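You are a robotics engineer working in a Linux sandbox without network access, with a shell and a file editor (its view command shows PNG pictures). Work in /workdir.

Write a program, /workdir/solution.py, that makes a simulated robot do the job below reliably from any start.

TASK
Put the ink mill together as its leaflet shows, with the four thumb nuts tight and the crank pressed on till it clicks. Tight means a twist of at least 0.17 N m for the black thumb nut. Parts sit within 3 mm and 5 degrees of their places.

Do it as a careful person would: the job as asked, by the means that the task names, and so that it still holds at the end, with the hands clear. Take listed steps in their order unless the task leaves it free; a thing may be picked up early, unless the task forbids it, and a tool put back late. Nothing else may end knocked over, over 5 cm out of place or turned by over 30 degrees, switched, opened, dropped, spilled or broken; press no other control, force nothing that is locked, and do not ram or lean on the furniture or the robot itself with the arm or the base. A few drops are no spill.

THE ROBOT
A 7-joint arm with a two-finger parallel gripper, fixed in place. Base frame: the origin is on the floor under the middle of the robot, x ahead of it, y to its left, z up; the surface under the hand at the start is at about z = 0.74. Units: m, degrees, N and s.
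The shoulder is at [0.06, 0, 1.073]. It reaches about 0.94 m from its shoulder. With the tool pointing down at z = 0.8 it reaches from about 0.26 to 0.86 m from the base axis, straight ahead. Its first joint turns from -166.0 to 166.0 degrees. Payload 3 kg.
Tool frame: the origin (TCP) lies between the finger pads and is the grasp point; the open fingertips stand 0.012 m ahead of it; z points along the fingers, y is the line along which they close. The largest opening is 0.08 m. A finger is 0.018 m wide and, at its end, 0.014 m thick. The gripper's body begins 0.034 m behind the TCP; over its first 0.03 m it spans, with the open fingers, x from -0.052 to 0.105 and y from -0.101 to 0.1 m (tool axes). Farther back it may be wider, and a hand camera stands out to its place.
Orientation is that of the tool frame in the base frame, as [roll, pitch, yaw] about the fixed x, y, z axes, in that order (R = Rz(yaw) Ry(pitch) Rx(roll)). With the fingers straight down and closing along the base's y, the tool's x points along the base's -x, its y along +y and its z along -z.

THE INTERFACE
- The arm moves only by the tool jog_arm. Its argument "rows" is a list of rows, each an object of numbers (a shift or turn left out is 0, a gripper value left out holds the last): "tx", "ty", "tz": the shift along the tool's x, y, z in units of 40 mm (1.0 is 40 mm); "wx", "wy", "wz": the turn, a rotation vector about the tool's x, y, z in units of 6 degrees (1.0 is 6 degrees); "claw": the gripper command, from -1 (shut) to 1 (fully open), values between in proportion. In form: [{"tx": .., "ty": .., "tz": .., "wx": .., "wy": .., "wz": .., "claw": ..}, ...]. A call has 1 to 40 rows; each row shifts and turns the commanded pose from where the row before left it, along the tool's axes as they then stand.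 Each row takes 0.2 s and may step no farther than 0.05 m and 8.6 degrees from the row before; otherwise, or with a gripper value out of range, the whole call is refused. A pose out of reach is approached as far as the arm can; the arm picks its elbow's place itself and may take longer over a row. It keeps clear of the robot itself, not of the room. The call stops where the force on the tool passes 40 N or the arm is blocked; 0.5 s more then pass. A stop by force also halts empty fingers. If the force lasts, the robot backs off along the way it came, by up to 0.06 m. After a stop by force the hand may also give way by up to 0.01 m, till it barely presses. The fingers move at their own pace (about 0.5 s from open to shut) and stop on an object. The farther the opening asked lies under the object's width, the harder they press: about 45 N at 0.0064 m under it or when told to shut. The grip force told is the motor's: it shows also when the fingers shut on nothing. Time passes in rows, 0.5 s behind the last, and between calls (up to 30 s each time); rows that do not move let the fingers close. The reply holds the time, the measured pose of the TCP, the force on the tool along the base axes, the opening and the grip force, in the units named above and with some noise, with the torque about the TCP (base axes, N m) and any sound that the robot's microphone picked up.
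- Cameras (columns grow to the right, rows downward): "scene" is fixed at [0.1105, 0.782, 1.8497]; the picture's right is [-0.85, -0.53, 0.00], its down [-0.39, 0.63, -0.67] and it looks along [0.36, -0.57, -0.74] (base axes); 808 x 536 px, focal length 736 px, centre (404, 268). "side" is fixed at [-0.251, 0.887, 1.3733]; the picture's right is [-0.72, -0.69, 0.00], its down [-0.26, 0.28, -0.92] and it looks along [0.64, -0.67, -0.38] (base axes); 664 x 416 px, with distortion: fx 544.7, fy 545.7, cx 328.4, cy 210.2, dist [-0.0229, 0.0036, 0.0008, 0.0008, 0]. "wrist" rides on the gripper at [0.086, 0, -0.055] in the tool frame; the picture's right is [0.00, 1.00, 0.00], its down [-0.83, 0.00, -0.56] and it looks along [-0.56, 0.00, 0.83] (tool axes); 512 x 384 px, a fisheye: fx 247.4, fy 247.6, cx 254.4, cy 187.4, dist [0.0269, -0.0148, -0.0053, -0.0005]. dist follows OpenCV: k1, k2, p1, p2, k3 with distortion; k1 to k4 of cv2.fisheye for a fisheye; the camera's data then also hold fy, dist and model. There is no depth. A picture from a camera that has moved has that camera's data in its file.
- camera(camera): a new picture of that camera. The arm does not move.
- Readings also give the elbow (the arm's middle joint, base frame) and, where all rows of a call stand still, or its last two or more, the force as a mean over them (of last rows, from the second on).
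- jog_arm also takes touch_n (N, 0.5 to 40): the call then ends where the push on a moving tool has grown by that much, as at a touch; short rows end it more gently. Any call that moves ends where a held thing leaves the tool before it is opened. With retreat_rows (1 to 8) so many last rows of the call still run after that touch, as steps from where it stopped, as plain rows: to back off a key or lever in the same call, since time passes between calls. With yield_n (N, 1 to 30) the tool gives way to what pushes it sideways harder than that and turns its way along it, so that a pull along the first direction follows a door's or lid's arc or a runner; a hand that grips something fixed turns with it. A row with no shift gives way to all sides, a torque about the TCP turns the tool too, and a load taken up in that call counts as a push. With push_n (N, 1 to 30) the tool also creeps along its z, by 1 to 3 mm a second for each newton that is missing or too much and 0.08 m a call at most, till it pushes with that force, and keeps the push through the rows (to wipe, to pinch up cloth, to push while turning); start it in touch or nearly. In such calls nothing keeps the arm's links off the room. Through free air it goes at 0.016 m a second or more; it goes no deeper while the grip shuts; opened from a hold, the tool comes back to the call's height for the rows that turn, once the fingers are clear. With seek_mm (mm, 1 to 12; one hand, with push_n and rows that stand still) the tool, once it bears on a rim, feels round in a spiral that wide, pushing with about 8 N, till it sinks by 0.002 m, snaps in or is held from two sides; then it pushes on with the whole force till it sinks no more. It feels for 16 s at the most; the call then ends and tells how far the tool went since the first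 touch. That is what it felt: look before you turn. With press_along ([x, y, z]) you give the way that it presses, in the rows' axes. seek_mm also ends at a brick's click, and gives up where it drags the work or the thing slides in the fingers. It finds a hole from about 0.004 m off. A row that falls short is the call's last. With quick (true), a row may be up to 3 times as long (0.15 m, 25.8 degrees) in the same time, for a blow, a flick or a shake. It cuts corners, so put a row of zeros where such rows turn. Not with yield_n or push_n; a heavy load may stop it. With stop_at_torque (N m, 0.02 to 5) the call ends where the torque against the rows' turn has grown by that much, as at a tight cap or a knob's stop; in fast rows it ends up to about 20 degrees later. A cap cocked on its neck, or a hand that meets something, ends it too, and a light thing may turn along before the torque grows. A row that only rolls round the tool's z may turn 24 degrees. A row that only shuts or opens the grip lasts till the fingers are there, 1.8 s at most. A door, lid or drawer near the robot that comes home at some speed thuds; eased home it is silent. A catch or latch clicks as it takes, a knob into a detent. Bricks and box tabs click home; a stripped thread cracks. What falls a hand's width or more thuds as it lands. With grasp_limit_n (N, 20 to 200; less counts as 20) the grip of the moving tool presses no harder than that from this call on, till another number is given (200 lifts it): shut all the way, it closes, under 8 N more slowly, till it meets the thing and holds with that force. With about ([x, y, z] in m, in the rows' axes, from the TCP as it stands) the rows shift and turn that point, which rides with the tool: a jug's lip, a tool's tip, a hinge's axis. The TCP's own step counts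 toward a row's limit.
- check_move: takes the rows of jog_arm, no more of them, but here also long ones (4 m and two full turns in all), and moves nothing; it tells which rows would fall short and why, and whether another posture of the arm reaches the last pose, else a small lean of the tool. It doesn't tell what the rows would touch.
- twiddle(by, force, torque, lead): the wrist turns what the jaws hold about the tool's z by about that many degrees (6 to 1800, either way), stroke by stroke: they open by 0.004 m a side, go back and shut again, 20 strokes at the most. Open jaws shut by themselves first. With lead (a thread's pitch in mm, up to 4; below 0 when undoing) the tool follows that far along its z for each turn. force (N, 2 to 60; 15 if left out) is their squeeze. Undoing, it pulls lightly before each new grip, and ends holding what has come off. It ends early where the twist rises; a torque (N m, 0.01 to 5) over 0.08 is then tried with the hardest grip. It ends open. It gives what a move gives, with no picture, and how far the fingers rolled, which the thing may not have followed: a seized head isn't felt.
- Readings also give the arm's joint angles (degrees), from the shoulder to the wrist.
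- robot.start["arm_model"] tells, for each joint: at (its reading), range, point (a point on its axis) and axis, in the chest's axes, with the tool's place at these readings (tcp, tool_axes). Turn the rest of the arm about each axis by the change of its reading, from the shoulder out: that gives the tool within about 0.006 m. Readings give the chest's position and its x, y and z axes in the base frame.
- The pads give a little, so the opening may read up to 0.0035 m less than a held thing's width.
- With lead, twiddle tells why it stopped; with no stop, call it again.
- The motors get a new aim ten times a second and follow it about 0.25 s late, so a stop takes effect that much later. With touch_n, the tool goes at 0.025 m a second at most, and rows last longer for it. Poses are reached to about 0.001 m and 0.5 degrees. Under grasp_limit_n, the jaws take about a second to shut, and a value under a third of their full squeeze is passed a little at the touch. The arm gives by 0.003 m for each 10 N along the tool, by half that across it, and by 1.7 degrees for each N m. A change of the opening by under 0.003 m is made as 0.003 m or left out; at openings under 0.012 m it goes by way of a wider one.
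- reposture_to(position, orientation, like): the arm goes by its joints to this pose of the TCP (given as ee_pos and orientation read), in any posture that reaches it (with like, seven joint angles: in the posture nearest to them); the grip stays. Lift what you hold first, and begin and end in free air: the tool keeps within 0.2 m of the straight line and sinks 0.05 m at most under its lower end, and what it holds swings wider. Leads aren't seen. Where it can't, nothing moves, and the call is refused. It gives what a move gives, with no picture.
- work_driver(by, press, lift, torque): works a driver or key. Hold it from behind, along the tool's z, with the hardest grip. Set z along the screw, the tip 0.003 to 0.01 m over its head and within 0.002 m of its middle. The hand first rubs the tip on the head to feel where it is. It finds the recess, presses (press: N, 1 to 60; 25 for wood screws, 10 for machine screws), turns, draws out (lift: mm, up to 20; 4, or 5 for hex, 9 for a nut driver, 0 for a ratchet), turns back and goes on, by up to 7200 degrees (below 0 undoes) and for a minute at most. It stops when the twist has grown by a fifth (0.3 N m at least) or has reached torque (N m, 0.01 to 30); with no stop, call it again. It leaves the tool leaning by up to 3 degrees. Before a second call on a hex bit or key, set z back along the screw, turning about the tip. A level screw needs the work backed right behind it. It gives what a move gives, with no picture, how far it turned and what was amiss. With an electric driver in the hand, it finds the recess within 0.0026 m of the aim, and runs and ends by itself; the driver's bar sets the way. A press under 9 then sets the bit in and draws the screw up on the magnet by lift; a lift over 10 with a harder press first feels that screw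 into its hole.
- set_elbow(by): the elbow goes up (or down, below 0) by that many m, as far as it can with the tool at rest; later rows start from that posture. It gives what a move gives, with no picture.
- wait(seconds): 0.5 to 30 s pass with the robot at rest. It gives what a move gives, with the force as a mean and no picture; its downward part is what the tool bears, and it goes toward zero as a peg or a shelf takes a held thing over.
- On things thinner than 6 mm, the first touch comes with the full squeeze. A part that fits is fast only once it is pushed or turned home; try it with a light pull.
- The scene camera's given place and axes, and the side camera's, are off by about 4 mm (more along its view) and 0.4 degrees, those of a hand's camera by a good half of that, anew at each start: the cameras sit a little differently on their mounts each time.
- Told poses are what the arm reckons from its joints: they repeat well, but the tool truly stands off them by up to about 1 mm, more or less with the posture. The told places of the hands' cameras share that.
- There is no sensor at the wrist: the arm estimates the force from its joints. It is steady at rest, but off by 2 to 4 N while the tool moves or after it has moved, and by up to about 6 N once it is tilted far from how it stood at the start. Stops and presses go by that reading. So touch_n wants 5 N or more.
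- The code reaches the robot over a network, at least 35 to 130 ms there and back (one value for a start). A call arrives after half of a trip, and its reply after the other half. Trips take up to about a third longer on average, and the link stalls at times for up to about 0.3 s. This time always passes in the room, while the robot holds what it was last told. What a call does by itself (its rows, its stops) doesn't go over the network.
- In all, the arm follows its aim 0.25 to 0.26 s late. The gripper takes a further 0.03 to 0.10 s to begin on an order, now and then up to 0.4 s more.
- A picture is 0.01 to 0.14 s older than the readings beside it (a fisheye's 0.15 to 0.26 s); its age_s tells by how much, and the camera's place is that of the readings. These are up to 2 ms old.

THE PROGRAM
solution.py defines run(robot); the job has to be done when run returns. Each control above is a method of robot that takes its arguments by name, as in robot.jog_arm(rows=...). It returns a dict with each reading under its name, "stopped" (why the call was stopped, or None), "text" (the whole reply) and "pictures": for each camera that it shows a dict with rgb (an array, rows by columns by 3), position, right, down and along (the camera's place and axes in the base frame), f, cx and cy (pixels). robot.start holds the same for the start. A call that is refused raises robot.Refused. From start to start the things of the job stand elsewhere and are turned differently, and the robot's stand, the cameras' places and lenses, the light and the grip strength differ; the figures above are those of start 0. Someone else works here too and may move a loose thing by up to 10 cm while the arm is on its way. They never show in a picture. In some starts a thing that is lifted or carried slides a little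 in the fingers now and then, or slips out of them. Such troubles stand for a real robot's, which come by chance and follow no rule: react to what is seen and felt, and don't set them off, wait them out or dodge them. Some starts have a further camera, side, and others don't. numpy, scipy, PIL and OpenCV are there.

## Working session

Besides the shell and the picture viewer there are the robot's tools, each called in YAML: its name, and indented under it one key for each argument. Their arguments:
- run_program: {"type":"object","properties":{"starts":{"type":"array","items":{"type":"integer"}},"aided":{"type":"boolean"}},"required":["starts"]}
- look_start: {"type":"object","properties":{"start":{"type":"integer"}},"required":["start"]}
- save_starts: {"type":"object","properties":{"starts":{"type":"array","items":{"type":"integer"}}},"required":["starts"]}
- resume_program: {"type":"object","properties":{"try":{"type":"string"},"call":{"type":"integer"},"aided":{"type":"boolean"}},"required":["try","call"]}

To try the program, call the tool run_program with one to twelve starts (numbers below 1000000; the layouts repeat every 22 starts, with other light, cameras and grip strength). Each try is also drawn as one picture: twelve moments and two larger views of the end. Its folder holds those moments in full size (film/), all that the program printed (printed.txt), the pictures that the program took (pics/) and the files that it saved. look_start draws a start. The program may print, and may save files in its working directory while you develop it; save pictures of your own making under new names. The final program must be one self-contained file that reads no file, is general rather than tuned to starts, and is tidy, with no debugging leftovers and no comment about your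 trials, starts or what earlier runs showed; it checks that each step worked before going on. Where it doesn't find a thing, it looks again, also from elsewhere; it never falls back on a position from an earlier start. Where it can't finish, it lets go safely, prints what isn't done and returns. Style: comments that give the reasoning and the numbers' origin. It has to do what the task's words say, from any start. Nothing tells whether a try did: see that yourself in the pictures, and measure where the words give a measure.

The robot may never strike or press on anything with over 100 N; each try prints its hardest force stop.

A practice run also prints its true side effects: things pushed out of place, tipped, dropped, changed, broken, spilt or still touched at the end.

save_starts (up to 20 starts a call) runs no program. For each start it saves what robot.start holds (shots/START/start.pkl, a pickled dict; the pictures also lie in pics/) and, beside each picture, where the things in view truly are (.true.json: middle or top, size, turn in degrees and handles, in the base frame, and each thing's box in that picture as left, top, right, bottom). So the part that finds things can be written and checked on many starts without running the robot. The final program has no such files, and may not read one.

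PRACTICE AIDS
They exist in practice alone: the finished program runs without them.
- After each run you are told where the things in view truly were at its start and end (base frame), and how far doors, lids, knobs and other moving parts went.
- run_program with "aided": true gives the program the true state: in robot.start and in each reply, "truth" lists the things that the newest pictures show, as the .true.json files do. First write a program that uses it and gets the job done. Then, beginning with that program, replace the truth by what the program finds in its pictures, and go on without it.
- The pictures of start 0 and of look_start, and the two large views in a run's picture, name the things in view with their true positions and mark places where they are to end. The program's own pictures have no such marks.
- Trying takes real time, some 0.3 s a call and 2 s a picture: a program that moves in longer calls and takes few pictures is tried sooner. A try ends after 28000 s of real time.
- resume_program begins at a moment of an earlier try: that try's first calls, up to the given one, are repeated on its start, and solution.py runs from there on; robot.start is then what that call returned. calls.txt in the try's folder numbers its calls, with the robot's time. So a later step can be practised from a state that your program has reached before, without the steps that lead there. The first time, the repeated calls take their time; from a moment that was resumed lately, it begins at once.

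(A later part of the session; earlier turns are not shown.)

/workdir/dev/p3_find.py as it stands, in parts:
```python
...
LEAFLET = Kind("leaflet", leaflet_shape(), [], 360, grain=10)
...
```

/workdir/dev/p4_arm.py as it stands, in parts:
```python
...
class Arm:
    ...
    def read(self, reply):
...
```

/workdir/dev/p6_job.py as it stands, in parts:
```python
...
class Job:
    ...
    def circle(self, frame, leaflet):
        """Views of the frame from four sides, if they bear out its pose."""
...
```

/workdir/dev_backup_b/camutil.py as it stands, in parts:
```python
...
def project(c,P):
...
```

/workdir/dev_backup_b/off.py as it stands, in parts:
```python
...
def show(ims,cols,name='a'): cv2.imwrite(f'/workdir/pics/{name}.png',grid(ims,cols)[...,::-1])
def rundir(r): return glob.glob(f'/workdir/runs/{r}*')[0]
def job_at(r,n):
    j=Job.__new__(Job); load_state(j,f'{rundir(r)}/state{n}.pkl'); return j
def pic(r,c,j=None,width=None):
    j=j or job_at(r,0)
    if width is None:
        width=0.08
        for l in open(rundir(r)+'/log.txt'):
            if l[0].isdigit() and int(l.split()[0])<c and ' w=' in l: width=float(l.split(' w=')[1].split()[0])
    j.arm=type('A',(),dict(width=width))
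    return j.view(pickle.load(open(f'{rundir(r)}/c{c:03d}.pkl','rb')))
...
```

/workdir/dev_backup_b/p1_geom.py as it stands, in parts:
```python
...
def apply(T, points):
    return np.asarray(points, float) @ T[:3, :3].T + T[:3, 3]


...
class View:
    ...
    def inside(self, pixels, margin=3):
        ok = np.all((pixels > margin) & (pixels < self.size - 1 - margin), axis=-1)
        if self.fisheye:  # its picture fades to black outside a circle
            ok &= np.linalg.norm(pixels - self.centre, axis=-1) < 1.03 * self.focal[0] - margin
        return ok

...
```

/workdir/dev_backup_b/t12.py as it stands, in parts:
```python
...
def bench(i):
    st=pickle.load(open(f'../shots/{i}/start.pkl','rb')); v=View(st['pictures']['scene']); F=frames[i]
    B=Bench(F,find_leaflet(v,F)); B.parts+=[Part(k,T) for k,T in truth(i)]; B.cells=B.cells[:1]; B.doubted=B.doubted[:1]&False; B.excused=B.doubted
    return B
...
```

```bash
cd /workdir/dev; cat p4_arm.py p2_shapes.py; cat off.py x_dev.py
```

```text
# ---------------------------------------------------------------- the arm

DOWN = pose(R=np.diag([-1.0, 1.0, -1.0]))  # fingers down, camera on the side of -x
FINGERTIP = 0.012  # beyond the TCP
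FLANGE_TO_TCP, WRIST_OFFSET = 0.21, 0.088  # from the arm model's joint axes
UPPER_ARM, FOREARM = 0.3266, 0.3928  # shoulder to elbow to wrist
FOREARM_RADIUS = 0.075  # from the fixed cameras' pictures, with some air
LONGEST = 0.7145  # of the two together, with the elbow still bent the right way
TOUCH = 6  # N; the force reading is off by up to 4 N in motion


def posture(T):
    """The elbow and the wrist's centre, and the angles of joints 6 and 7, with the tool at T.

    This is the posture of longest reach: elbow up, wrist on the shoulder's side.
    """
    axis = T[:3, 2]
    top = T[:3, 3] - FLANGE_TO_TCP * axis
    toward = unit(SHOULDER - top - ((SHOULDER - top) @ axis) * axis)
    wrist = top + WRIST_OFFSET * toward
    reach = np.linalg.norm(wrist - SHOULDER)
    out = (wrist - SHOULDER) / reach
    along = np.clip((UPPER_ARM ** 2 - FOREARM ** 2 + reach ** 2) / (2 * reach), -UPPER_ARM, UPPER_ARM)
    elbow = (SHOULDER + along * out
             + np.sqrt(UPPER_ARM ** 2 - along ** 2) * unit((axis @ out) * out - axis))
    forearm = unit(wrist - elbow)
    bend = np.degrees(np.arctan2(-forearm @ toward, forearm @ axis))
    roll = np.degrees(np.arctan2(-toward @ T[:3, 1], toward @ T[:3, 0]))
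    return elbow, wrist, bend, (roll + 225) % 360 - 225


def polar(T):
    """A pose as distance, bearing and height from the shoulder, lean (two numbers) and spin."""
    bearing = heading(T[:3, 3] - SHOULDER)
    R = (turn(EZ, -bearing) @ T)[:3, :3]
    lean = unit(np.cross(-EZ, R[:, 2])) * angle(-EZ, R[:, 2])
    spin = heading(-(Rotation.from_rotvec(-lean, degrees=True).apply(R[:, 0])))
    return np.array([np.linalg.norm((T[:3, 3] - SHOULDER)[:2]), bearing, T[2, 3], *lean[:2],
                     (spin + 135) % 360 - 135])


def from_polar(x):
    lean = pose(R=Rotation.from_rotvec((x[3], x[4], 0), degrees=True).as_matrix())
    return (shift(*SHOULDER[:2], x[2]) @ turn(EZ, x[1]) @ shift(x[0]) @ lean
            @ turn(EZ, x[5]) @ DOWN)


def straight(A, B, step, degrees=7.0):
    """Poses on the straight way from A (left out) to B."""
    distance, turned = gap(A, B)
    n = max(1, int(np.ceil(max(distance / step, turned / degrees))))
    x = numbers(inv(A) @ B)
    return [A @ motion(x * k / n) for k in range(1, n + 1)]


def within_reach(T, slack=0):
    """Whether the arm gets there with room left in its elbow and its last two joints.

    A slack of 1 loosens the limits a little, one of -1 tightens them.
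    """
    _, wrist, bend, roll = posture(T)
    return (0.21 - 0.02 * slack < np.linalg.norm(wrist - SHOULDER) < LONGEST + 0.002 * slack
            and -5 < bend < 160 and abs(roll + 45) < 147 + 10 * slack)


def eased(x):
    """A polar pose, drawn in or stood up by as little as the arm needs to get there."""
    for share, pull in itertools.product((1, 0.8, 0.6, 0.4), np.arange(0, 0.05, 0.005)):
        y = x * (1, 1, 1, share, share, 1) - (pull, 0, 0, 0, 0, 0)
        if within_reach(from_polar(y)):
            return y
    return x


class Arm:
    """The robot's controls in terms of poses. `T` is the tool's measured pose."""

    def __init__(self, robot):
        self.robot, self.clicks = robot, 0
        self.read(robot.start)

    def read(self, reply):
        self.T = pose(reply["ee_pos"],
                      Rotation.from_euler("xyz", reply["orientation"], degrees=True).as_matrix())
        self.force = np.array(reply["contact_force"])  #DEV
        self.twist = -np.array(reply["wrist_torque"]) @ self.T[:3, 2]  # against a clockwise roll
        self.width, self.elbow = reply["width"], reply["elbow"]
        self.stopped, self.text = reply["stopped"], reply["text"]
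        self.clicks += "snap" in self.text or "click" in self.text

    def follow(self, poses, opening=None, **options):
        """Moves through the poses, one a row. Tells whether it came to the last.

        Rows are counted from the measured pose, so the arm's lag never adds up.
        """
        rows = []
        for before, after in zip([self.T, *poses], poses):
            x = numbers(inv(before) @ after)
            rows.append(dict(zip(("tx", "ty", "tz", "wx", "wy", "wz"),
                                 map(float, np.r_[x[:3] / 0.04, np.degrees(x[3:]) / 6]))))
        if opening is not None:
            rows[0]["claw"] = float(np.clip(opening / 0.04 - 1, -1, 1))
        for first in range(0, len(rows), 40):
            self.read(self.robot.jog_arm(rows=rows[first:first + 40], **options))
            if self.stopped or "out of reach" in self.text:
                return False
        return True

    def move(self, T, step=0.02, **options):
        """Goes straight to T and rests a moment, so that a picture would be a fresh one."""
        return self.follow([*straight(self.T, T, step), T], **options)

    def feel(self, T, step=0.004, touch=TOUCH):
        """Goes straight to T unless it touches something. Tells whether the way was free."""
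        return self.follow(straight(self.T, T, step), touch_n=touch)

    def settle(self, T, tolerance=0.5 * MM, degrees=0.4):
        """Nudges the tool to T: the joints stick, so it goes in jumps of up to 1 mm."""
        for gain in (0.9, 0.7, 0.6, 0.5):
            miss = numbers(inv(self.T) @ T)
            if np.linalg.norm(miss[:3]) < tolerance and np.degrees(np.linalg.norm(miss[3:])) < degrees:
                return
            self.move(self.T @ motion(gain * miss))

    def roll(self, degrees, step=20.0):
        """Turns the tool about its own axis, clockwise as seen from behind it."""
        n = max(1, int(np.ceil(abs(degrees) / step)))
        self.read(self.robot.jog_arm(rows=[{"wz": float(degrees) / n / 6}] * n))

    def press(self, way, force, **options):
        """Pushes that way (base axes) for a second."""
        along = [float(a) for a in way @ self.T[:3, :3]]
        self.read(self.robot.jog_arm(rows=[{}] * 5, push_n=force, press_along=along, **options))

    def grip(self, opening):
        if not self.follow([self.T], opening=opening):  # a jolt halts the fingers
            self.follow([self.T], opening=opening)

    def raise_elbow(self):
        """Left to itself the elbow drifts sideways, till a joint of the shoulder is at its end."""
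        if np.linalg.norm(self.elbow - posture(self.T)[0]) > 0.08:
            self.read(self.robot.set_elbow(by=0.3))
            note("elbow", np.linalg.norm(self.elbow - posture(self.T)[0]))  #DEV

    def untangle(self):
        """Takes a fresh posture, so high up that the swing meets nothing."""
        _, bearing, _, *turned = polar(self.T)
        self.move(raised(self.T, 0.04))
        self.move(from_polar((0.55, bearing, TABLE_Z + 0.38, *turned)), 0.03)
        T = from_polar((0.55, bearing, TABLE_Z + 0.38, 0, 0, 0))
        try:
            self.read(self.robot.reposture_to(
                position=T[:3, 3].tolist(), like=[float(bearing), 0, 0, 105, 0, 70, -45],
                orientation=Rotation.from_matrix(T[:3, :3]).as_euler("xyz", degrees=True).tolist()))
        except self.robot.Refused:
            self.raise_elbow()


# ---------------------------------------------------------------- the mill
# Measures are in mm, taken from close pictures of the parts. The mill's axes:
# x from the dish to the back, y toward the gears, z up; the origin lies on the
# table amid the four studs. Each part is drawn turned as it sits in the mill.

WALL_Y, STUD_X, PITCH = 54, 66, 37  # the walls' middles, the studs, slot to slot
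BASE_TOP, SLOT_FLOOR, WALL_TOP, STUD_TOP = 12, 46, 68, 89
AXLE_Z, BAR_HEIGHT, GUARD_Y = 61.7, 12, 78
BAR_TOP = WALL_TOP + BAR_HEIGHT
SIDES = (-1, 1)


def span(side, a, b):
    return sorted((side * a, side * b))


def frame_shape():
    s = Shape(2.0, "green")
    base, floor, top = BASE_TOP - 2, SLOT_FLOOR - 1, WALL_TOP - 1  # rounded edges look lower
    s.box((-81.5, 81.5), (-65.6, 91.3), (0, base))
    for k in SIDES:
        wall = span(k, WALL_Y - 3.9, WALL_Y + 3.9)
        s.box((-57.4, 57.4), wall, (base, floor))
        for j in SIDES:
            s.box(span(j, 9.4, PITCH - 9.4), wall, (floor, top))
            s.box(span(j, PITCH + 9.4, 57.4), wall, (floor, top))
            s.box(span(j, 57.4, 74.6), span(k, WALL_Y - 6.7, WALL_Y + 6.7), (base, top))
    s.colour = None
    for k in SIDES:
        s.rod((k * STUD_X, GUARD_Y, base), (k * STUD_X, GUARD_Y, 30.5), 2, rims=(1,))
        for j in SIDES:
            s.rod((j * STUD_X, k * WALL_Y, top), (j * STUD_X, k * WALL_Y, STUD_TOP - 1), 2.9)
            s.arc((j * 75, k * 30, 11.2), EX, EY, 3.8)  # the heads of the screws in the base
    return s.done()


def dish_shape():
    s = Shape(1.5, "blue")
    for s.lip, x, y, r, z in ((1, 26.9, 39.5, 8.6, 15.2), (-1, 24.3, 36.9, 5.8, 14.8),
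                              (-1, 26.5, 39, 7.9, 1.8)):
        for j in SIDES:
            s.line((j * x, r - y, z), (j * x, y - r, z))
            s.line((r - x, j * y, z), (x - r, j * y, z))
            for k in SIDES:
                s.arc((j * (x - r), k * (y - r), z), j * EX, k * EY, r, 0, 90)
    s.hull([(j * (x - a), k * (y - b), z) for j in SIDES for k in SIDES
            for x, y, z in ((26.9, 39.5, 14.8), (26.2, 38.7, 0))
            for a, b in ((0, 8), (2.4, 2.4), (8, 0))])
    return s.done()


def block_shape():
    s = Shape(1.0, "brass")
    s.box((-6.5, 6.5), (-7.4, 7.4), (0, 10.7), edges=False)
    for j in SIDES:
        s.box(span(j, 6.5, 8.7), (-7.4, 7.4), (1.4, 22))  # the lower edges are chamfered
        s.line((-6.5, j * 7.4, 0), (6.5, j * 7.4, 0))
        s.arc((0, j * 7.4, 16.3), EX, EZ, 5.3, 180, 360)
        for k in SIDES:
            s.box(span(j, 8.7, 12.9), span(k, 4.4, 7.4), (0.9, 22))
    return s.done()


def roller_shape(drive):
    s = Shape(1.5, "dull" if drive else "white")
    s.rod((0, -27.5, 0), (0, 27.5, 0), 18.2)
    s.colour = "brown"
    s.rod((0, 72.2, 0), (0, 80.2, 0), 18.4)
    s.colour = None
    s.rod((0, -68, 0), (0, 72.2, 0), 4.9, rims=(0,))
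    for k in SIDES:
        s.rod((0, k * 42.1, 0), (0, k * 44.6, 0), 8)
    if drive:
        s.rod((0, -83, 0), (0, -68, 0), 3.8, rims=(0,))
    return s.done()


def bar_shape():
    s = Shape(1.5, "shiny")
    s.box((-75, 75), (-7, 7), (0, BAR_HEIGHT + 0.2))
    s.colour = None
    for k in SIDES:
        s.arc((k * STUD_X, 0, BAR_HEIGHT + 0.2), EX, EY, 3.45)
        s.rod((k * PITCH / 2, 0, BAR_HEIGHT), (k * PITCH / 2, 0, 22), 2.3, rims=(0,))
    return s.done()


def nut_shape():
    s = Shape(1.0, "black")
    s.rod((0, 0, 6), (0, 0, 16), 11.7)
    s.arc((0, 0, 16), EX, EY, 3.3)
    s.colour = "brass"
    s.rod((0, 0, 0), (0, 0, 6), 6, rims=(0,))
    return s.done()


def hopper_shape():
    s = Shape(1.5, "copper")
    s.box((-12.9, 12.9), (-60.8, 60.8), (0, 2.8))
    s.rod((0, 0, 2.8), (0, 0, 21.5), 9.8, 21.9, rims=())
    s.rod((0, 0, 21.5), (0, 0, 35.5), 21.9, rims=())
    for k in SIDES:
        s.arc((0, k * WALL_Y, 2.8), EX, EY, 2.9)
    for s.lip, r, z in ((0, 20.2, 35.9), (1, 22.1, 35.6)):
        s.arc((0, 0, z), EX, EY, r)
    return s.done()


def guard_shape():
    s = Shape(2.0, "red")
    s.box((-59.5, 59.5), (-7.9, 7.9), (71.5, 75))
    s.box((-59.5, 59.5), (5.2, 7.9), (24.3, 71.5))
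    for k in SIDES:
        s.box(span(k, 59.5, 72.9), (-7.9, 7.9), (0, 75))
    return s.done()


def crank_shape():
    """The origin is the mouth of the bore."""
    s = Shape(1.0, "brown")
    s.rod((0, -5.5, -39.6), (0, -34.6, -39.6), 6.2, 7.7, rims=())
    s.rod((0, -34.6, -39.6), (0, -39.6, -39.6), 7.7, 5.5, rims=(1,))
    s.colour = "steel"
    s.rod((0, 0, 0), (0, -18.8, 0), 8.9)
    s.arc((0, 0, 0), EX, EZ, 4.5)
    s.box((-6.5, 6.5), (-5.5, 0), (-46.2, -7.5))
    return s.done()


def leaflet_shape():
    """An A3 card that leans back by 30 degrees; the origin is the middle of its foot."""
    s = Shape(8.0, "white")
    face = [(0, -210, 4), (0, 210, 4), (150, 210, 267), (150, -210, 267)]
    s.hull(face + [(x, k * 210, 0) for x in (0, 170) for k in SIDES])
    for i in range(4):
        s.line(face[i], face[i - 1])
    return s.done()


@functools.lru_cache(maxsize=None)
def hand_shape(opening, whole=True):
    """The hand in the tool's axes, or only as much of it as its own camera sees.

    The measures are the task's, filled in from the fixed cameras' pictures.
    """
    s, pad = Shape(), opening / MM / 2
    for k in SIDES:
        s.box((-9, 9), span(k, pad, pad + 14.5), (-7, 12), edges=False)
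        s.hull([(j * x, k * (pad + y), z) for j in SIDES for x, y, z in (
            (9, 5, -7), (9, 14.5, -7), (10.5, 26, -23), (10.5, 26, -36), (10.5, 8, -36))])
    s.hull([(j * x, k * y, z) for j in SIDES for k in SIDES
            for x, y, z in ((19, 103, -35), (22, 103, -100), (32 if whole else 22, 15, -100))])
    if whole:
        s.box((-53, -20), (-18, 18), (-82, -42), edges=False)
        s.hull([(x, k * 17, z) for k in SIDES  # the camera on its bracket
                for x, z in ((20, -85), (20, -98), (90, -82), (110, -63), (95, -43), (74, -58))])
        s.box((-46, 46), (-100, 100), (-145, -100), edges=False)
        s.rod((0, 0, -145), (0, 0, -300), 58, rims=())
    return s.done()
import json,pickle,time,sys,glob,os
exec(''.join(open(f'/workdir/dev/{f}').read() for f in ('p1_geom.py','p2_shapes.py','p3_find.py','p4_arm.py','p5_plan.py','p6_job.py','x_dev.py')))
def note(*a): print('#',*map(_fmt,a))
def sketch(*a): pass
def grid(ims,cols):
    ims=list(ims)
    while len(ims)%cols: ims.append(np.zeros_like(ims[0]))
    return np.vstack([np.hstack(ims[i:i+cols]) for i in range(0,len(ims),cols)])
def show(ims,cols,name='a'): cv2.imwrite(f'/workdir/pics/{name}.png',grid(ims,cols)[...,::-1])
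def rundir(r): return glob.glob(f'/workdir/runs/{r}*')[0]
def job_at(r,n):
    j=Job.__new__(Job); load_state(j,f'{rundir(r)}/state{n}.pkl'); return j
def pic(r,c,j=None,width=None):
    j=j or job_at(r,0)
    if width is None:
        width=0.08
        for l in open(rundir(r)+'/log.txt'):
            if l[0].isdigit() and int(l.split()[0])<c and ' w=' in l: width=float(l.split(' w=')[1].split()[0])
    j.arm=type('A',(),dict(width=width))
    return j.view(pickle.load(open(f'{rundir(r)}/c{c:03d}.pkl','rb')))
def ortho(v,T,hx,hy,s=0.2,gain=1.8,tick=10):
    """plane z=0 of T; picture right=+x, up=+y; mm"""
    g=np.mgrid[-hx:hx:s,hy:-hy:-s].T; P=apply(T,np.dstack([g,0*g[...,0]])*MM)
    im=np.clip(v.sample(v.project(P),v.rgb.astype(np.float32))*gain,0,255).astype(np.uint8).copy()
    for i in range(-int(hx/tick),int(hx/tick)+1):
        u=int(round((hx+i*tick)/s)); cv2.putText(im,str(i*tick),(u-8,10),0,0.33,(255,255,0),1)
        for j in range(-int(hy/tick),int(hy/tick)+1):
            w=int(round((hy-j*tick)/s)); cv2.circle(im,(u,w),1,(255,0,255) if i and j else (255,255,0),-1)
            if i==0: cv2.putText(im,str(j*tick),(0,w+3),0,0.33,(255,255,0),1)
    return im
def close(v,at,half,n=450,gain=1.5,items=(),cover=()):
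    c=v.project(np.array(at)); r=half*v.focal[0]/np.linalg.norm(at-v.eye); k=n/2/r
    M=np.array([[k,0,n/2-k*c[0]],[0,k,n/2-k*c[1]]]); im=np.clip(cv2.warpAffine(v.rgb,M,(n,n),flags=cv2.INTER_CUBIC)*float(gain),0,255).astype(np.uint8)
    for sh,T in items:
        e=Edges(v,sh,T,2,[*v.cover,*cover])
        if not len(e.points): continue
        for p,m,s in zip(v.project(apply(T,e.points))*k+M[:,2],e.misses(T),e.strength):
            cv2.circle(im,(int(p[0]*16),int(p[1]*16)),10,(0,255,255) if abs(m)<1 and s>6 else (255,0,0),-1,cv2.LINE_AA,4)
    return im
KN=dict(dish=DISH,block=BLOCK,white=ROLLER,grey=DRIVE,bar=BAR,nut=NUT,hopper=HOPPER,guard=GUARD)
def truth(i):
    seen={}
    for c in ['scene','wrist','side']:
        for t in json.load(open(f'/workdir/shots/{i}/pics/000_{c}.true.json'))['things']: seen[tuple(t['centre'])]=t
    out=[]
    for t in seen.values():
        k=t['name'].split()[-1]; x,y,z=t['centre']; a=t['yaw']
        if k=='roller':
            k=t['name'].split()[0]
            if k=='white': T=shift(x,y,.7637)@turn(EZ,a+180)@shift(0,-0.0065,0)
            else: T=shift(x,y,.7637)@turn(EZ,a)@shift(0,0.001,0)
        else: T=shift(x,y,.74)@turn(EZ,a+90)
        out.append((KN[k],T))
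    return out
fmt=_fmt


import pickle,time,os,sys
np.set_printoptions(precision=2,suppress=True,linewidth=170)
_S=dict(calls=0,pic=0,f=None)
def _w(s):
    if _S['f'] is None: _S['f']=open('log.txt','w')
    _S['f'].write(s+'\n'); _S['f'].flush()
def _fmt(a):
    if isinstance(a,np.ndarray) and a.shape==(6,) and abs(a).max()<3.2: return '['+' '.join(f'{x:.1f}' for x in a[:3]*1000)+' | '+' '.join(f'{x:.1f}' for x in np.degrees(a[3:]))+']'
    if isinstance(a,np.ndarray): return '['+' '.join(f'{x:.3g}' for x in a.ravel())+']'
    if isinstance(a,(float,np.floating)): return f'{a:.3g}'
    if isinstance(a,(tuple,list)): return '('+' '.join(map(_fmt,a))+')'
    return str(a)
def note(*a): _w('# '+' '.join(map(_fmt,a)))
def sketch(tag,v,items,cover=()):
    sc=2; im=np.clip(cv2.resize(v.rgb,None,fx=sc,fy=sc,interpolation=cv2.INTER_CUBIC)*1.3,0,255).astype(np.uint8)
    for k,(sh,T) in enumerate(items):
        e=Edges(v,sh,T,2,[*v.cover,*cover,*items[:k]])
        if not len(e.points): continue
        for p,m,s in zip((v.project(apply(T,e.points))+0.5)*sc-0.5,e.misses(T),e.strength):
            cv2.circle(im,(int(p[0]*16),int(p[1]*16)),8,(0,255,255) if abs(m)<1 and s>6 else (255,0,0),-1,cv2.LINE_AA,4)
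    name=f"s{_S['calls']:03d}{tag}"
    cv2.imwrite(name+'.jpg',im[...,::-1]); _w('# picture '+name)
class Logged:
    def __init__(s,r): s.r=r; s.start=r.start; s.Refused=r.Refused
    def __getattr__(s,n):
        def f(**k):
            rep=getattr(s.r,n)(**k); _S['calls']+=1
            kk={a:(len(b) if a=='rows' else b) for a,b in k.items()}
            if n=='camera':
                _w(f"{_S['calls']} camera"); pickle.dump(rep['pictures'][k['camera']],open(f"c{_S['calls']:03d}.pkl",'wb'))
            elif 'ee_pos' in rep:
                extra=[l for l in rep['text'].split('\n') if l.split(':')[0] not in ('t','ee_pos','orientation','contact_force','wrist_torque','width','finger_force','joint angles','elbow','chest position','chest axes',"joints allow a turn about the tool's z of")]
                _w(f"{_S['calls']} {n} {_fmt(list(kk.items()))} t={rep['t']} p={rep['ee_pos']} F={rep['contact_force']} M={rep['wrist_torque']} w={rep['width']} g={rep['finger_force']} e={np.linalg.norm(rep['elbow']-posture(pose(rep['ee_pos'],Rotation.from_euler('xyz',rep['orientation'],degrees=True).as_matrix()))[0]):.2f} q={[round(x) for x in rep['joint angles']]} {' / '.join(extra)}")
            else: _w(f"{_S['calls']} {n} {rep['text']}")
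            return rep
        return f
_K={k.name:k for k in [*WANTED,FRAME,LEAFLET]}
class _P(pickle.Pickler):
    def persistent_id(s,o): return o.name if isinstance(o,Kind) else None
class _U(pickle.Unpickler):
    def persistent_load(s,n): return _K[n]
def store(job,n):
    b=job.bench; note('======== step',n,'call',_S['calls'],'cpu',time.process_time())
    d={k:v for k,v in vars(job).items() if k not in('robot','arm','bench','seats','hold','held')}
    bb={k:v for k,v in vars(b).items() if k not in('parts','frame','leaflet')}
    _P(open(f'state{n}.pkl','wb')).dump((n,_S['calls'],d,bb,[vars(p) for p in b.parts]))
def load_state(job,path):
    n,calls,d,bb,parts=_U(open(path,'rb')).load()
    vars(job).update(d); job.bench=b=Bench.__new__(Bench); vars(b).update(bb); b.parts=[Part(**p) for p in parts]; b.frame=b.parts[0]; b.leaflet=b.parts[1]; job.hold=None; job.tint=d.get('tint')
    return n,calls
def restore(job,steps):
    if job.robot.start['t']<0.5 or not RESUME: return False
    n,_S['calls']=load_state(job,RESUME)
    del steps[:n]
    return True
def experiment(job,steps): return False
```

```bash
cd /workdir/dev; cat p1_geom.py; ls ../runs | tail -30; cat mont.py lg.py rep.py
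```

```text
import contextlib
import dataclasses
import functools
import itertools

import cv2
import numpy as np
from scipy.spatial import ConvexHull, cKDTree
from scipy.spatial.transform import Rotation

MM = 0.001
EX, EY, EZ = np.eye(3)


# ---------------------------------------------------------------- poses

def unit(v):
    v = np.asarray(v, float)
    return v / np.sqrt((v * v).sum(-1, keepdims=True) + 1e-24)


def cross(a, b):
    return np.array([a[1] * b[2] - a[2] * b[1], a[2] * b[0] - a[0] * b[2], a[0] * b[1] - a[1] * b[0]])


def pose(p=(0, 0, 0), R=None):
    T = np.eye(4)
    T[:3, 3] = p
    if R is not None:
        T[:3, :3] = R
    return T


def shift(x=0.0, y=0.0, z=0.0):
    return pose((x, y, z))


def raised(T, height):
    return shift(z=height) @ T


def turn(axis, degrees):
    return pose(R=Rotation.from_rotvec(unit(axis) * degrees, degrees=True).as_matrix())


def about(point, R):
    """The turn R, made about a point instead of the origin."""
    return pose(point) @ R @ pose(-point)


def inv(T):
    return pose(-T[:3, :3].T @ T[:3, 3], T[:3, :3].T)


def apply(T, points):
    return np.asarray(points, float) @ T[:3, :3].T + T[:3, 3]


def motion(x):
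    """The pose given by six numbers: a shift (m) and a rotation vector (rad)."""
    return pose(x[:3], Rotation.from_rotvec(x[3:6]).as_matrix())


def numbers(T):
    return np.r_[T[:3, 3], Rotation.from_matrix(T[:3, :3]).as_rotvec()]


def gap(A, B):
    """How far two poses lie apart, in m and in degrees."""
    x = numbers(inv(A) @ B)
    return np.linalg.norm(x[:3]), np.degrees(np.linalg.norm(x[3:]))


def alike(A, B, metres, degrees):
    return bool(np.all(np.array(gap(A, B)) < (metres, degrees)))


def angle(a, b):
    return np.degrees(np.arccos(np.clip(unit(a) @ unit(b), -1, 1)))


def heading(v):
    return np.degrees(np.arctan2(v[1], v[0]))


def across(v):
    """Two unit vectors square to v and to each other."""
    a = unit(cross(v, EZ if abs(unit(v)[2]) < 0.9 else EX))
    return a, cross(unit(v), a)


# ---------------------------------------------------------------- shapes

class Shape:
    """A rigid thing: convex solids, and the edges by which a camera knows it.

    It is built from measures in mm and kept in m. What is added takes the
    `colour` and the `lip` that are set then. A lip is a rounded edge round the
    z axis, which shows only where one of its two faces is turned from the eye:
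    1 if they face up and outward, -1 if up and inward, or down and outward.
    """

    def __init__(self, spacing=1.5, colour=None):
        self.spacing, self.colour, self.lip = spacing * MM, colour, 0
        self.solids, self.colours, self.rods, self._edges = [], [], [], []

    def hull(self, corners):
        corners = np.array(corners, float) * MM
        planes = ConvexHull(corners).equations
        planes = planes[np.sort(np.unique(planes.round(7), axis=0, return_index=True)[1])]
        self.solids.append((corners, planes))
        self.colours.append(self.colour)

    def line(self, a, b, crease=False):
        a, b = np.array(a, float) * MM, np.array(b, float) * MM
        n = max(1, int(np.linalg.norm(b - a) / self.spacing + 0.3))
        points = a + np.outer((np.arange(n) + 0.5) / n, b - a)
        self._edges.append((points, np.tile(unit(b - a), (n, 1)), [crease] * n, [self.lip] * n))

    def arc(self, centre, u, v, radius, start=0, end=360):
        n = max(2, int(np.radians(end - start) * radius * MM / min(self.spacing, MM) + 0.3))
        a = np.radians(start + (end - start) * (np.arange(n) + 0.5) / n)[:, None]
        points = (np.array(centre) + radius * (np.cos(a) * u + np.sin(a) * v)) * MM
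        self._edges.append((points, np.cos(a) * v - np.sin(a) * u, [False] * n, [self.lip] * n))

    def box(self, x, y, z, edges=True):
        corners = np.array(list(itertools.product(x, y, z)), float)
        self.hull(corners)
        for i, j in itertools.combinations(range(8), 2):
            if edges and i ^ j in (1, 2, 4):
                self.line(corners[i], corners[j], crease=True)

    def rod(self, a, b, ra, rb=None, rims=(0, 1)):
        a, b, rb = np.array(a, float), np.array(b, float), ra if rb is None else rb
        u, v = across(b - a)
        ring = np.array([np.cos(t) * u + np.sin(t) * v for t in np.arange(16) * np.pi / 8])
        self.hull(np.r_[a + ra * ring, b + rb * ring])
        self.rods.append((a * MM, b * MM, ra * MM, rb * MM))
        for k in rims:
            self.arc((a, b)[k], u, v, (ra, rb)[k])

    def done(self):
        """Finishes the shape. Seams between flush boxes are no edges and are dropped."""
        self.corners = np.concatenate([c for c, _ in self.solids])
        self.centres = np.array([c.mean(0) for c, _ in self.solids])
        self.radii = np.array([np.linalg.norm(c - c.mean(0), axis=1).max() for c, _ in self.solids])
        self.middle = (self.corners.min(0) + self.corners.max(0)) / 2
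        self.radius = np.linalg.norm(self.corners - self.middle, axis=1).max()
        if self._edges:
            points, tangents, crease, lip = (np.concatenate(a) for a in zip(*self._edges))
            u, v = np.roll(tangents, 1, axis=1), np.roll(tangents, 2, axis=1)
            filled = sum(self.depth(points + 0.2 * MM * (i * u + j * v)) > 0
                         for i in (-1, 1) for j in (-1, 1))
            keep = ~crease | (filled % 2 == 1)
            walls = np.cross(tangents, EZ)
            walls *= (lip * np.sign(np.sum(walls * points, axis=1)))[:, None]
            self.points, self.tangents, self.walls = points[keep], tangents[keep], walls[keep]
        return self

    def skin(self, spacing):
        """Points spread over the surface, their outward normals and their colours."""
        rng = np.random.default_rng(0)
        found = []
        for (corners, _), colour in zip(self.solids, self.colours):
            hull = ConvexHull(corners)
            faces = corners[hull.simplices]
            area = np.linalg.norm(np.cross(*(faces[:, 1:] - faces[:, :1]).swapaxes(0, 1)), axis=1)
            n = int(area.sum() / 2 / spacing ** 2) + 1
            pick = np.searchsorted(np.cumsum(area), (np.arange(n) + 0.5) / n * area.sum())
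            points = np.einsum("ni,nij->nj", rng.dirichlet(np.ones(3), n), faces[pick])
            found.append((points, hull.equations[pick, :3], np.full(n, colour, object)))
        points, normals, colours = (np.concatenate(a) for a in zip(*found))
        outer = self.depth(points + 0.3 * MM * normals) < 0
        return points[outer], normals[outer], colours[outer]

    def depth(self, points):
        """How deep points lie inside; below zero, how far outside at least."""
        return np.max([-(p[:, :3] @ points.T + p[:, 3:]).max(0) for _, p in self.solids], axis=0)

    def hides(self, points, eye, grow=-0.12 * MM):
        """Which points the shape, grown by a margin, hides from the eye."""
        hidden = np.zeros(len(points), bool)
        rays, to = points - eye, self.centres - eye
        ahead = np.maximum(unit(rays) @ to.T, 0)
        near = (to * to).sum(1) - ahead ** 2 < (self.radii + 2 * abs(grow)) ** 2
        for k in np.flatnonzero(near.any(0)):
            some, planes = np.flatnonzero(near[:, k]), self.solids[k][1]
            rate = planes[:, :3] @ rays[some].T + 1e-15
            t = (grow - planes[:, :3] @ eye - planes[:, 3])[:, None] / rate
            enter, leave = np.where(rate < 0, t, 0).max(0), np.where(rate < 0, 1, t).min(0)
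            hidden[some] |= np.maximum(enter, 0) < np.minimum(leave, 1)
        return hidden

    def outline(self, eye):
        """Points and tangents of all edges, with the lips and the rods' flanks as the eye sees them."""
        sight = eye - self.points
        sharp = np.sum(self.walls * sight, axis=1) * sight[:, 2] <= 0
        points, tangents = [self.points[sharp]], [self.tangents[sharp]]
        for a, b, ra, rb in self.rods:
            length, axis = np.linalg.norm(b - a), unit(b - a)
            along = (eye - a) @ axis
            away = eye - a - along * axis
            cos = np.clip((ra + (rb - ra) * along / length) / np.linalg.norm(away), -1, 1)
            n = max(1, int(length / self.spacing + 0.3))
            for side in (-1, 1):
                out = cos * unit(away) + side * np.sqrt(1 - cos ** 2) * cross(axis, unit(away))
                first, last = a + ra * out, b + rb * out
                points.append(first + np.outer((np.arange(n) + 0.5) / n, last - first))
                tangents.append(np.tile(unit(last - first), (n, 1)))
        return np.concatenate(points), np.concatenate(tangents)


# ---------------------------------------------------------------- pictures

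class View:
    """A picture with its camera.

    `mount` corrects the camera's told place; `tint` is its colour cast, if that is known.
    """

    def __init__(self, picture, mount=np.eye(4), tint=None):
        self.rgb, self.tint = np.ascontiguousarray(picture["rgb"]), tint
        axes = np.array([picture["right"], picture["down"], picture["along"]], float).T
        self.told = pose(picture["position"], Rotation.from_matrix(axes).as_matrix())
        self.T = self.told @ mount
        self.focal = np.array([picture["f"], picture.get("fy", picture["f"])])
        self.centre = np.array([picture["cx"], picture["cy"]])
        self.fisheye = picture.get("model") == "fisheye"
        self.dist = np.array(picture.get("dist", np.zeros(5)), float)
        self.size = np.array(self.rgb.shape[1::-1])
        self.cover = []  # posed shapes that stand in this view's way
        self.smooth = cv2.GaussianBlur(self.rgb.astype(np.float32), (0, 0), 0.6)

    @property
    def eye(self):
        return self.T[:3, 3]

    def grid(self, step=1):
        return np.mgrid[0:self.size[0]:step, 0:self.size[1]:step].T

    def _stretch(self, t):
        k = self.dist
        return 1 + t ** 2 * (k[0] + t ** 2 * (k[1] + t ** 2 * (k[2] + t ** 2 * k[3])))

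    def pixels(self, q):
        """Pixels of points that are given in the camera's axes."""
        if self.fisheye:
            r = np.maximum(np.hypot(q[..., 0], q[..., 1]), 1e-12)
            t = np.minimum(np.arctan2(r, q[..., 2]), 1.4)
            xy = q[..., :2] * (t * self._stretch(t) / r)[..., None]
        else:
            xy = q[..., :2] / np.maximum(q[..., 2:], 1e-6)
            r2 = np.minimum(np.sum(xy ** 2, axis=-1, keepdims=True), 2)
            xy = xy * (1 + r2 * (self.dist[0] + r2 * self.dist[1]))
        return xy * self.focal + self.centre

    def project(self, points):
        return self.pixels(apply(inv(self.T), points))

    def rays(self, pixels):
        xy = (np.asarray(pixels, float) - self.centre) / self.focal
        bent = np.maximum(np.linalg.norm(xy, axis=-1, keepdims=True), 1e-9)
        t = bent
        for _ in range(8):
            t = bent / (self._stretch(t) if self.fisheye
                        else 1 + t ** 2 * (self.dist[0] + t ** 2 * self.dist[1]))
        t = t if self.fisheye else np.arctan(t)
        return np.concatenate([xy / bent * np.sin(t), np.cos(t)], axis=-1) @ self.T[:3, :3].T

    def on_level(self, pixels, z):
        rays = self.rays(pixels)
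        return self.eye + rays * (z - self.eye[2]) / np.minimum(rays[..., 2:], -1e-3)

    def inside(self, pixels, margin=3):
        ok = np.all((pixels > margin) & (pixels < self.size - 1 - margin), axis=-1)
        if self.fisheye:  # its picture fades to black outside a circle
            ok &= np.linalg.norm(pixels - self.centre, axis=-1) < 1.03 * self.focal[0] - margin
        return ok

    def sample(self, pixels, image=None):
        """Colours (or another image's values) between the pixels."""
        image = self.smooth if image is None else image
        flat = np.asarray(pixels, np.float32).reshape(-1, 2)
        padded = np.zeros((len(flat) // 1024 + 1, 1024, 2), np.float32)
        padded.reshape(-1, 2)[:len(flat)] = flat
        out = cv2.remap(image, padded, None, cv2.INTER_CUBIC, borderMode=cv2.BORDER_REPLICATE)
        return out.reshape((-1,) + image.shape[2:])[:len(flat)].reshape(
            np.shape(pixels)[:-1] + image.shape[2:])


def covered(view, points, cover, grow=0.0):
    """Which points lie behind one of the posed shapes in `cover`."""
    hidden = np.zeros(len(points), bool)
    if cover and len(points):
        to = np.array([apply(T, shape.middle) for shape, T in cover]) - view.eye
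        off = (to * to).sum(1) - np.maximum(unit(points - view.eye) @ to.T, 0).max(0) ** 2
        for (shape, T), miss in zip(cover, off):
            if miss < (shape.radius + 2 * abs(grow)) ** 2:
                back = inv(T)
                hidden |= shape.hides(apply(back, points), apply(back, view.eye), grow)
    return hidden


class Edges:
    """The visible edges of a posed shape, matched to the edges in a picture.

    Each edge point looks along its normal for a steep change of colour, up to
    `reach` pixels away. With a long reach the points first agree on one shift
    of the whole outline, so that each doesn't run to an edge of its own.
    """

    def __init__(self, view, shape, T, reach, cover=()):
        eye = apply(inv(T), view.eye)
        points, tangents = shape.outline(eye)
        world = apply(T, points)
        at = view.project(world)
        keep = np.flatnonzero(view.inside(at, 4))
        keep = keep[~shape.hides(points[keep], eye)]
        keep = keep[~covered(view, world[keep], cover, 0.7 * MM)]
        way = view.project(apply(T, points[keep] + 1e-4 * tangents[keep])) - at[keep]
        self.view, self.index, self.points = view, keep, points[keep]
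        at, along = at[keep], unit(way)
        self.normals = along[:, ::-1] * [1, -1]

        steps = np.arange(-reach - 1, reach + 1.01, 0.5)
        line = at[:, None] + steps[:, None] * self.normals[:, None]
        profile = np.mean([view.sample(line + s * along[:, None]) for s in (-1.5, 0, 1.5)], axis=0)
        slope = np.linalg.norm(profile[:, 2:] - profile[:, :-2], axis=2)
        steps = steps[2:-2]
        left, mid, right = slope[:, :-2], slope[:, 1:-1], slope[:, 2:]
        expected, width = np.zeros((len(at), 1)), 0.6 * reach
        if reach > 4 and len(at):
            shifts = np.mgrid[-reach:reach + 1, -reach:reach + 1].reshape(2, -1)
            shifts = shifts[:, np.hypot(*shifts) <= reach]
            some = slice(None, None, len(at) // 400 + 1)
            votes = cv2.GaussianBlur(mid[some] / (mid[some] + 20), (7, 1), 0.15 * reach)
            column = np.rint(2 * (self.normals[some] @ shifts + reach - 0.5)).astype(int)
            votes = np.take_along_axis(votes, column.clip(0, len(steps) - 1), axis=1).sum(0)
            agreed = shifts[:, np.argmax(votes * (1 - 0.08 * (np.hypot(*shifts) / reach) ** 2))]
            expected, width = (self.normals @ agreed)[:, None], 0.35 * reach
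        merit = np.where((mid > left) & (mid >= right), np.sqrt(mid), 0)
        merit = merit * np.exp(-0.5 * ((steps - expected) / width) ** 2)
        best = (np.arange(len(at)), merit.argmax(1))
        bend = np.minimum(left[best] - 2 * mid[best] + right[best], -1e-6)
        self.offset = steps[best[1]] + np.clip(0.25 * (left[best] - right[best]) / bend, -0.3, 0.3)
        self.found = at + self.offset[:, None] * self.normals
        self.strength = np.where(merit[best] > 0, mid[best], 0)

        # Grain gives slopes of about 4. An edge seen end-on tells little, and
        # two edges that lie nearer together than the blur pull at each other.
        self.weight = self.strength ** 2 / (self.strength ** 2 + 8.0 ** 2)
        scale = 1e-4 * view.focal[0] / np.linalg.norm(world[keep] - view.eye, axis=1)
        self.share = np.minimum(np.linalg.norm(way, axis=1) / scale, 1)
        if len(at):
            i, j = cKDTree(at).query_pairs(4.0, output_type="ndarray").T
            apart = np.abs(np.sum((at[i] - at[j]) * self.normals[i], axis=1))
            crowded = (apart > 0.6) & (apart < 3) & (np.abs(np.sum(along[i] * along[j], 1)) > 0.8)
            self.share[np.unique(np.r_[i[crowded], j[crowded]])] *= 0.15
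        self.weight *= self.share

    def misses(self, T, camera=None, points=None):
        """Pixels by which the edges of the shape at T miss those found."""
        camera = self.view.T if camera is None else camera
        at = self.view.pixels(apply(inv(camera) @ T, self.points if points is None else points))
        return np.sum((at - self.found) * self.normals, axis=1)

    def support(self, T):
        """The share of the edges that the picture bears out."""
        hit = (np.abs(self.misses(T)) < 1.0) & (self.strength > 6)
        return np.sum(self.share * hit) / max(np.sum(self.share), 1e-9)


def solve(misses, weight, x, spread, scale, rounds=4):
    """Robust least squares. `spread` is how far each unknown is expected from zero.

    Neighbouring edge points share their errors, so each counts as good to one pixel only.
    """
    x, spread = np.array(x, float), np.asarray(spread, float)
    r = misses(x)
    J = np.array([(misses(x + 1e-6 * e) - r) / 1e-6 for e in np.eye(len(x))]).T
    for _ in range(rounds):
        w = weight / (1 + (r / scale) ** 2) ** 2
        step = -np.linalg.solve(J.T @ (w[:, None] * J) + np.diag(spread ** -2),
                                J.T @ (w * r) + x / spread ** 2)
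        x, r = x + step, r + J @ step
    return x
015_start36
016_start24
017_start24
018_start24
019_start24
020_start25
020_start28
020_start30
020_start31
020_start33
020_start35
020_start36
020_start37
020_start38
020_start39
020_start40
020_start41
021_start31
022_start20
022_start21
022_start44
022_start45
022_start46
022_start47
022_start48
022_start49
022_start50
022_start51
022_start52
022_start53
import sys,cv2,glob,numpy as np
run=glob.glob(f'/workdir/runs/{sys.argv[1]}*')[0]; cols=int(sys.argv[2]); ims=[]
crop=None
for n in sys.argv[3:]:
    if ',' in n: crop=[float(x) for x in n.split(',')]; continue
    im=cv2.imread(sorted(glob.glob(f'{run}/{n}*'))[0])
    if crop:
        x,y,w,h=map(int,crop[:4]); im=im[y:y+h,x:x+w]
        if len(crop)>4: im=cv2.resize(im,None,fx=crop[4],fy=crop[4],interpolation=cv2.INTER_AREA if crop[4]<1 else cv2.INTER_CUBIC)
    cv2.putText(im,n,(4,16),0,0.55,(0,255,255),1); ims.append(im)
while len(ims)%cols: ims.append(np.zeros_like(ims[0]))
cv2.imwrite('/workdir/pics/a.png',np.vstack([np.hstack(ims[i:i+cols]) for i in range(0,len(ims),cols)]))
import sys,glob,re
d=glob.glob(f'/workdir/runs/{sys.argv[1]}')[0]; a,b=int(sys.argv[2]),int(sys.argv[3]); c=0
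for l in open(d+'/log.txt'):
    if l[0].isdigit(): c=int(l.split()[0])
    if a<=c<=b and not l.startswith('# picture') and not l.endswith('camera\n'):
        l=re.sub(r'jog_arm |stops so far: \d+, the hardest at \d+ N|mean force: \[.*?\]|; the commanded pose.*| t=[\d.]+| e=[\d.]+'+('' if 'q' in sys.argv else r'| q=\[.*?\]'),'',l.rstrip())
        if '#' not in sys.argv or l[0]=='#': print(l.replace(', ',' ').replace('the force on the tool changed by as much as was asked','touch')[:230])
import sys,glob,re
for d in sorted(glob.glob(f'/workdir/runs/{sys.argv[1]}*'),key=lambda d:int(d.split('start')[1])):
    n='-'; o=[]; last=''; call=0; st=''
    for l in open(d+'/log.txt'):
        l=l.strip()
        if l[0].isdigit():
            call=l.split()[0]; last=l
            x=l.split('] ',4)[-1] if 'q=[' not in l else l.split('q=[')[1].split(']',1)[1]
            x=re.sub(r'stops so far: \d+, the hardest at \d+ N|mean force: \[.*?\]|the tool went since the first touch: \[.*?\]|; the commanded pose.*','',x).strip(' /')
            if 'camera' in l or 'set_elbow' in l or not x or 'changed by as much as was asked' in x and 'sound' not in x or 'torque grew' in x and 'sound' not in x or x.startswith('stopped in row 5: it sank') and 'sound' not in x: continue
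            o.append(f'{n}/{call}: {x[:150]}')
        elif '====' in l: n=l.split()[3]
        elif re.search('TROUBLE|MISS|gone|SLID|PROUD|clicks|pulled',l) or l.startswith('# found') and n!='-' and float(re.search(r' ([\d.]+) \[',l)[1])>0.33: o.append(f'{n}/{call} {l[2:130]}')
        elif l.startswith('# take') and (float(l.split('skew')[1].split()[0])>1 or float(l.split()[2])>4) : o.append(f'{n}/{call} {l[2:130]}')
        elif l.startswith('# studied') and not ('guard' in l and float(l.split()[3])>0.6): o.append(f'{n}/{call} {l[2:130]}')
        elif l.startswith('# in hand') and float(l.split()[4])<0.6: o.append(f'{n}/{call} {l[2:130]}')
        elif l.startswith('# seated') and float(l.split()[2])<0.6 : o.append(f'{n}/{call} {l[2:130]}')
        elif l.startswith('# calibrated'): st+=' cal'+l.split()[-1]
        elif l.startswith('# twists'):
            w,m=map(float,l.split()[2:4])
            if w>0: idle=m
            else: st+=' %s:%.2f'%(n,m-idle)
    t=re.search(r't=([\d.]+)',last)
    print('==',d.split('/')[-1],'step',n,'calls',call,'t',t and t[1],st,open(d+'/printed.txt').read()[-300:].strip())
    if len(sys.argv)>2: o=[x for x in o if x.split('/')[0]!='-' and int(x.split('/')[0])>=int(sys.argv[2])]
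    if 1:
        for x in o[:14]: print('  ',x)
        if len(o)>14: print('   ...',len(o))
```

```bash
cd /workdir/dev; cp -r /workdir/dev /workdir/dev_backup_c; cat > t.py <<'EOF'
exec(open('off.py').read())
ims=[]
for r in ('022_start50','022_start45'):
    j=job_at(r,0)
    for c in range(1,10):
        p=f'{rundir(r)}/c{c:03d}.pkl'
        if os.path.exists(p):
            v=pic(r,c,j,0.08)
            im=v.rgb.copy()
            for q in v.project(apply(j.bench.leaflet.T,LEAFLET.shape.points)): 
                if v.inside(q): cv2.circle(im,tuple(map(int,q)),1,(255,0,255),-1)
            ims.append(im)
show(ims,4)
EOF
python t.py; python lg.py 022_start50 0 30
```

```text
1 ((rows 23)) p=[0.6772 -0.131 0.8895] F=[0.0 1.2 -1.5] M=[-0.07 0.21 0.02] w=0.0801 g=0.1
3 ((rows 15)) p=[0.6772 -0.1307 0.8901] F=[0.4 0.5 -0.4] M=[0.03 0.17 0.08] w=0.0801 g=0.1
5 ((rows 14)) p=[0.6777 -0.1308 0.8904] F=[-0.1 0.1 -1.7] M=[0.06 -0.06 0.16] w=0.0801 g=0.0
7 ((rows 14)) p=[0.6774 -0.1311 0.89] F=[0.4 1.2 -0.4] M=[0.07 0.15 -0.12] w=0.0801 g=0.0
# calibrated [-0.3 -0.9 2.3 | -0.2 0.0 -0.0] 0.598
9 ((rows 27)) p=[0.6464 -0.1199 0.9502] F=[-0.1 0.3 -1.6] M=[0.03 -0.17 0.19] w=0.0801 g=0.1
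11 ((rows 9)) p=[0.6457 0.1508 0.9488] F=[0.9 -0.2 0.5] M=[0.19 0.22 0.07] w=0.0801 g=0.0
13 ((rows 10)) p=[0.3951 0.1479 0.9499] F=[-1.3 -0.1 0.3] M=[0.3 -0.09 0.13] w=0.0801 g=0.0
15 ((rows 12)) p=[0.3965 -0.1213 0.9502] F=[-0.4 0.5 0.3] M=[0.13 0.03 0.01] w=0.0801 g=0.1
17 ((rows 10)) p=[0.3988 -0.3921 0.9498] F=[0.6 0.6 -1.7] M=[0.09 0.11 0.16] w=0.0801 g=0.1
19 ((rows 9)) p=[0.6486 -0.3876 0.9499] F=[-0.3 0.6 0.0] M=[0.15 -0.01 0.0] w=0.0801 g=0.1
# leaflet [-11.7 14.7 0.0 | -0.0 0.0 0.4]
# found thumb nut 0.932 [-0.139 0.428 -0.000118] 0
# found cap bar 0.841 [-0.148 0.103 -0.000118] 0
# found hopper 0.775 [0.0485 0.394 7.4e-06] 0
# found bearing block 0.763 [0.112 0.0994 5.51e-05] 0
# found bearing block 0.758 [-0.148 0.0121 -0.000117] 0
# found thumb nut 0.748 [-0.0406 0.47 -5.33e-05] 0
# found bearing block 0.743 [0.105 0.201 4.82e-05] 0
# found crank 0.727 [-0.166 -0.289 0.00638] 0
# found cap bar 0.721 [-0.0283 0.259 -4.13e-05] 0
# found thumb nut 0.691 [-0.218 0.208 -0.000167] 0
# found bearing block 0.688 [-0.162 0.254 -0.00013] 0
# found guard 0.661 [0.0249 -0.333 4.64e-06] 0
# found thumb nut 0.611 [0.052 0.262 1.21e-05] 0
# found bearing block 0.608 [-0.28 0.212 -0.000208] 0
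# found bearing block 0.563 [-0.0927 -0.108 -7.77e-05] 0
# found white roller 0.536 [-0.0221 -0.206 0.0237] 0
# found white roller 0.523 [0.0982 -0.166 0.0238] 0
# found dish 0.522 [-0.202 -0.122 -0.00015] 0
# found drive roller 0.363 [0.0361 -0.186 0.0237] 0
# found thumb nut 0.245 [-0.14 -0.282 -0.000106] 0
# found drive roller 0.205 [-0.0199 0.64 0.0237] 0
# ======== step 0 call 20 cpu 34.3
21 ((rows 30)) p=[0.4934 -0.2647 0.8051] F=[0.3 -0.4 -0.4] M=[0.23 0.05 0.05] w=0.0801 g=0.1
23 ((rows 16)) p=[0.4609 -0.2774 0.8046] F=[-0.6 -0.9 0.3] M=[0.0 0.06 0.13] w=0.0801 g=0.0
# identify ((0.511 0) (0.515 0) (0.515 0))
# studied dish 0.515 0 [-4.28e-10 -4.45e-10 1]
25 ((rows 16)) p=[0.4669 -0.2454 0.8158] F=[1.0 1.3 -1.3] M=[-0.04 0.19 0.1] w=0.068 g=0.0
# close look dish 0.663 [2.7 -0.4 -0.0 | 0.0 -0.0 -0.6]
# take 0.302 True 0.054 0.068 [0.476 -30.8 0.76 0 -0 174] skew 9.63e-16 [1.25e-09 8.5e-09 20.5]
27 ((rows 2)) p=[0.4689 -0.2437 0.8054] F=[0.8 0.3 -0.8] M=[0.08 0.05 0.16] w=0.068 g=0.1
28 ((rows 9) (touch_n 6)) p=[0.4691 -0.2433 0.7608] F=[1.0 0.2 -0.5] M=[0.11 0.18 0.05] w=0.068 g=0.0
29 ((rows 1)) p=[0.4691 -0.2433 0.7603] F=[0.4 0.0 0.0] M=[0.09 0.12 0.08] w=0.0532 g=30.8 
# gripped 0.0532 [0.2 -0.2 0.2 | 0.0 0.0 0.1]
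30 ((rows 5)) p=[0.4692 -0.2432 0.8008] F=[-1.4 0.3 -2.0] M=[0.15 0.02 -0.11] w=0.0532 g=31.0
```

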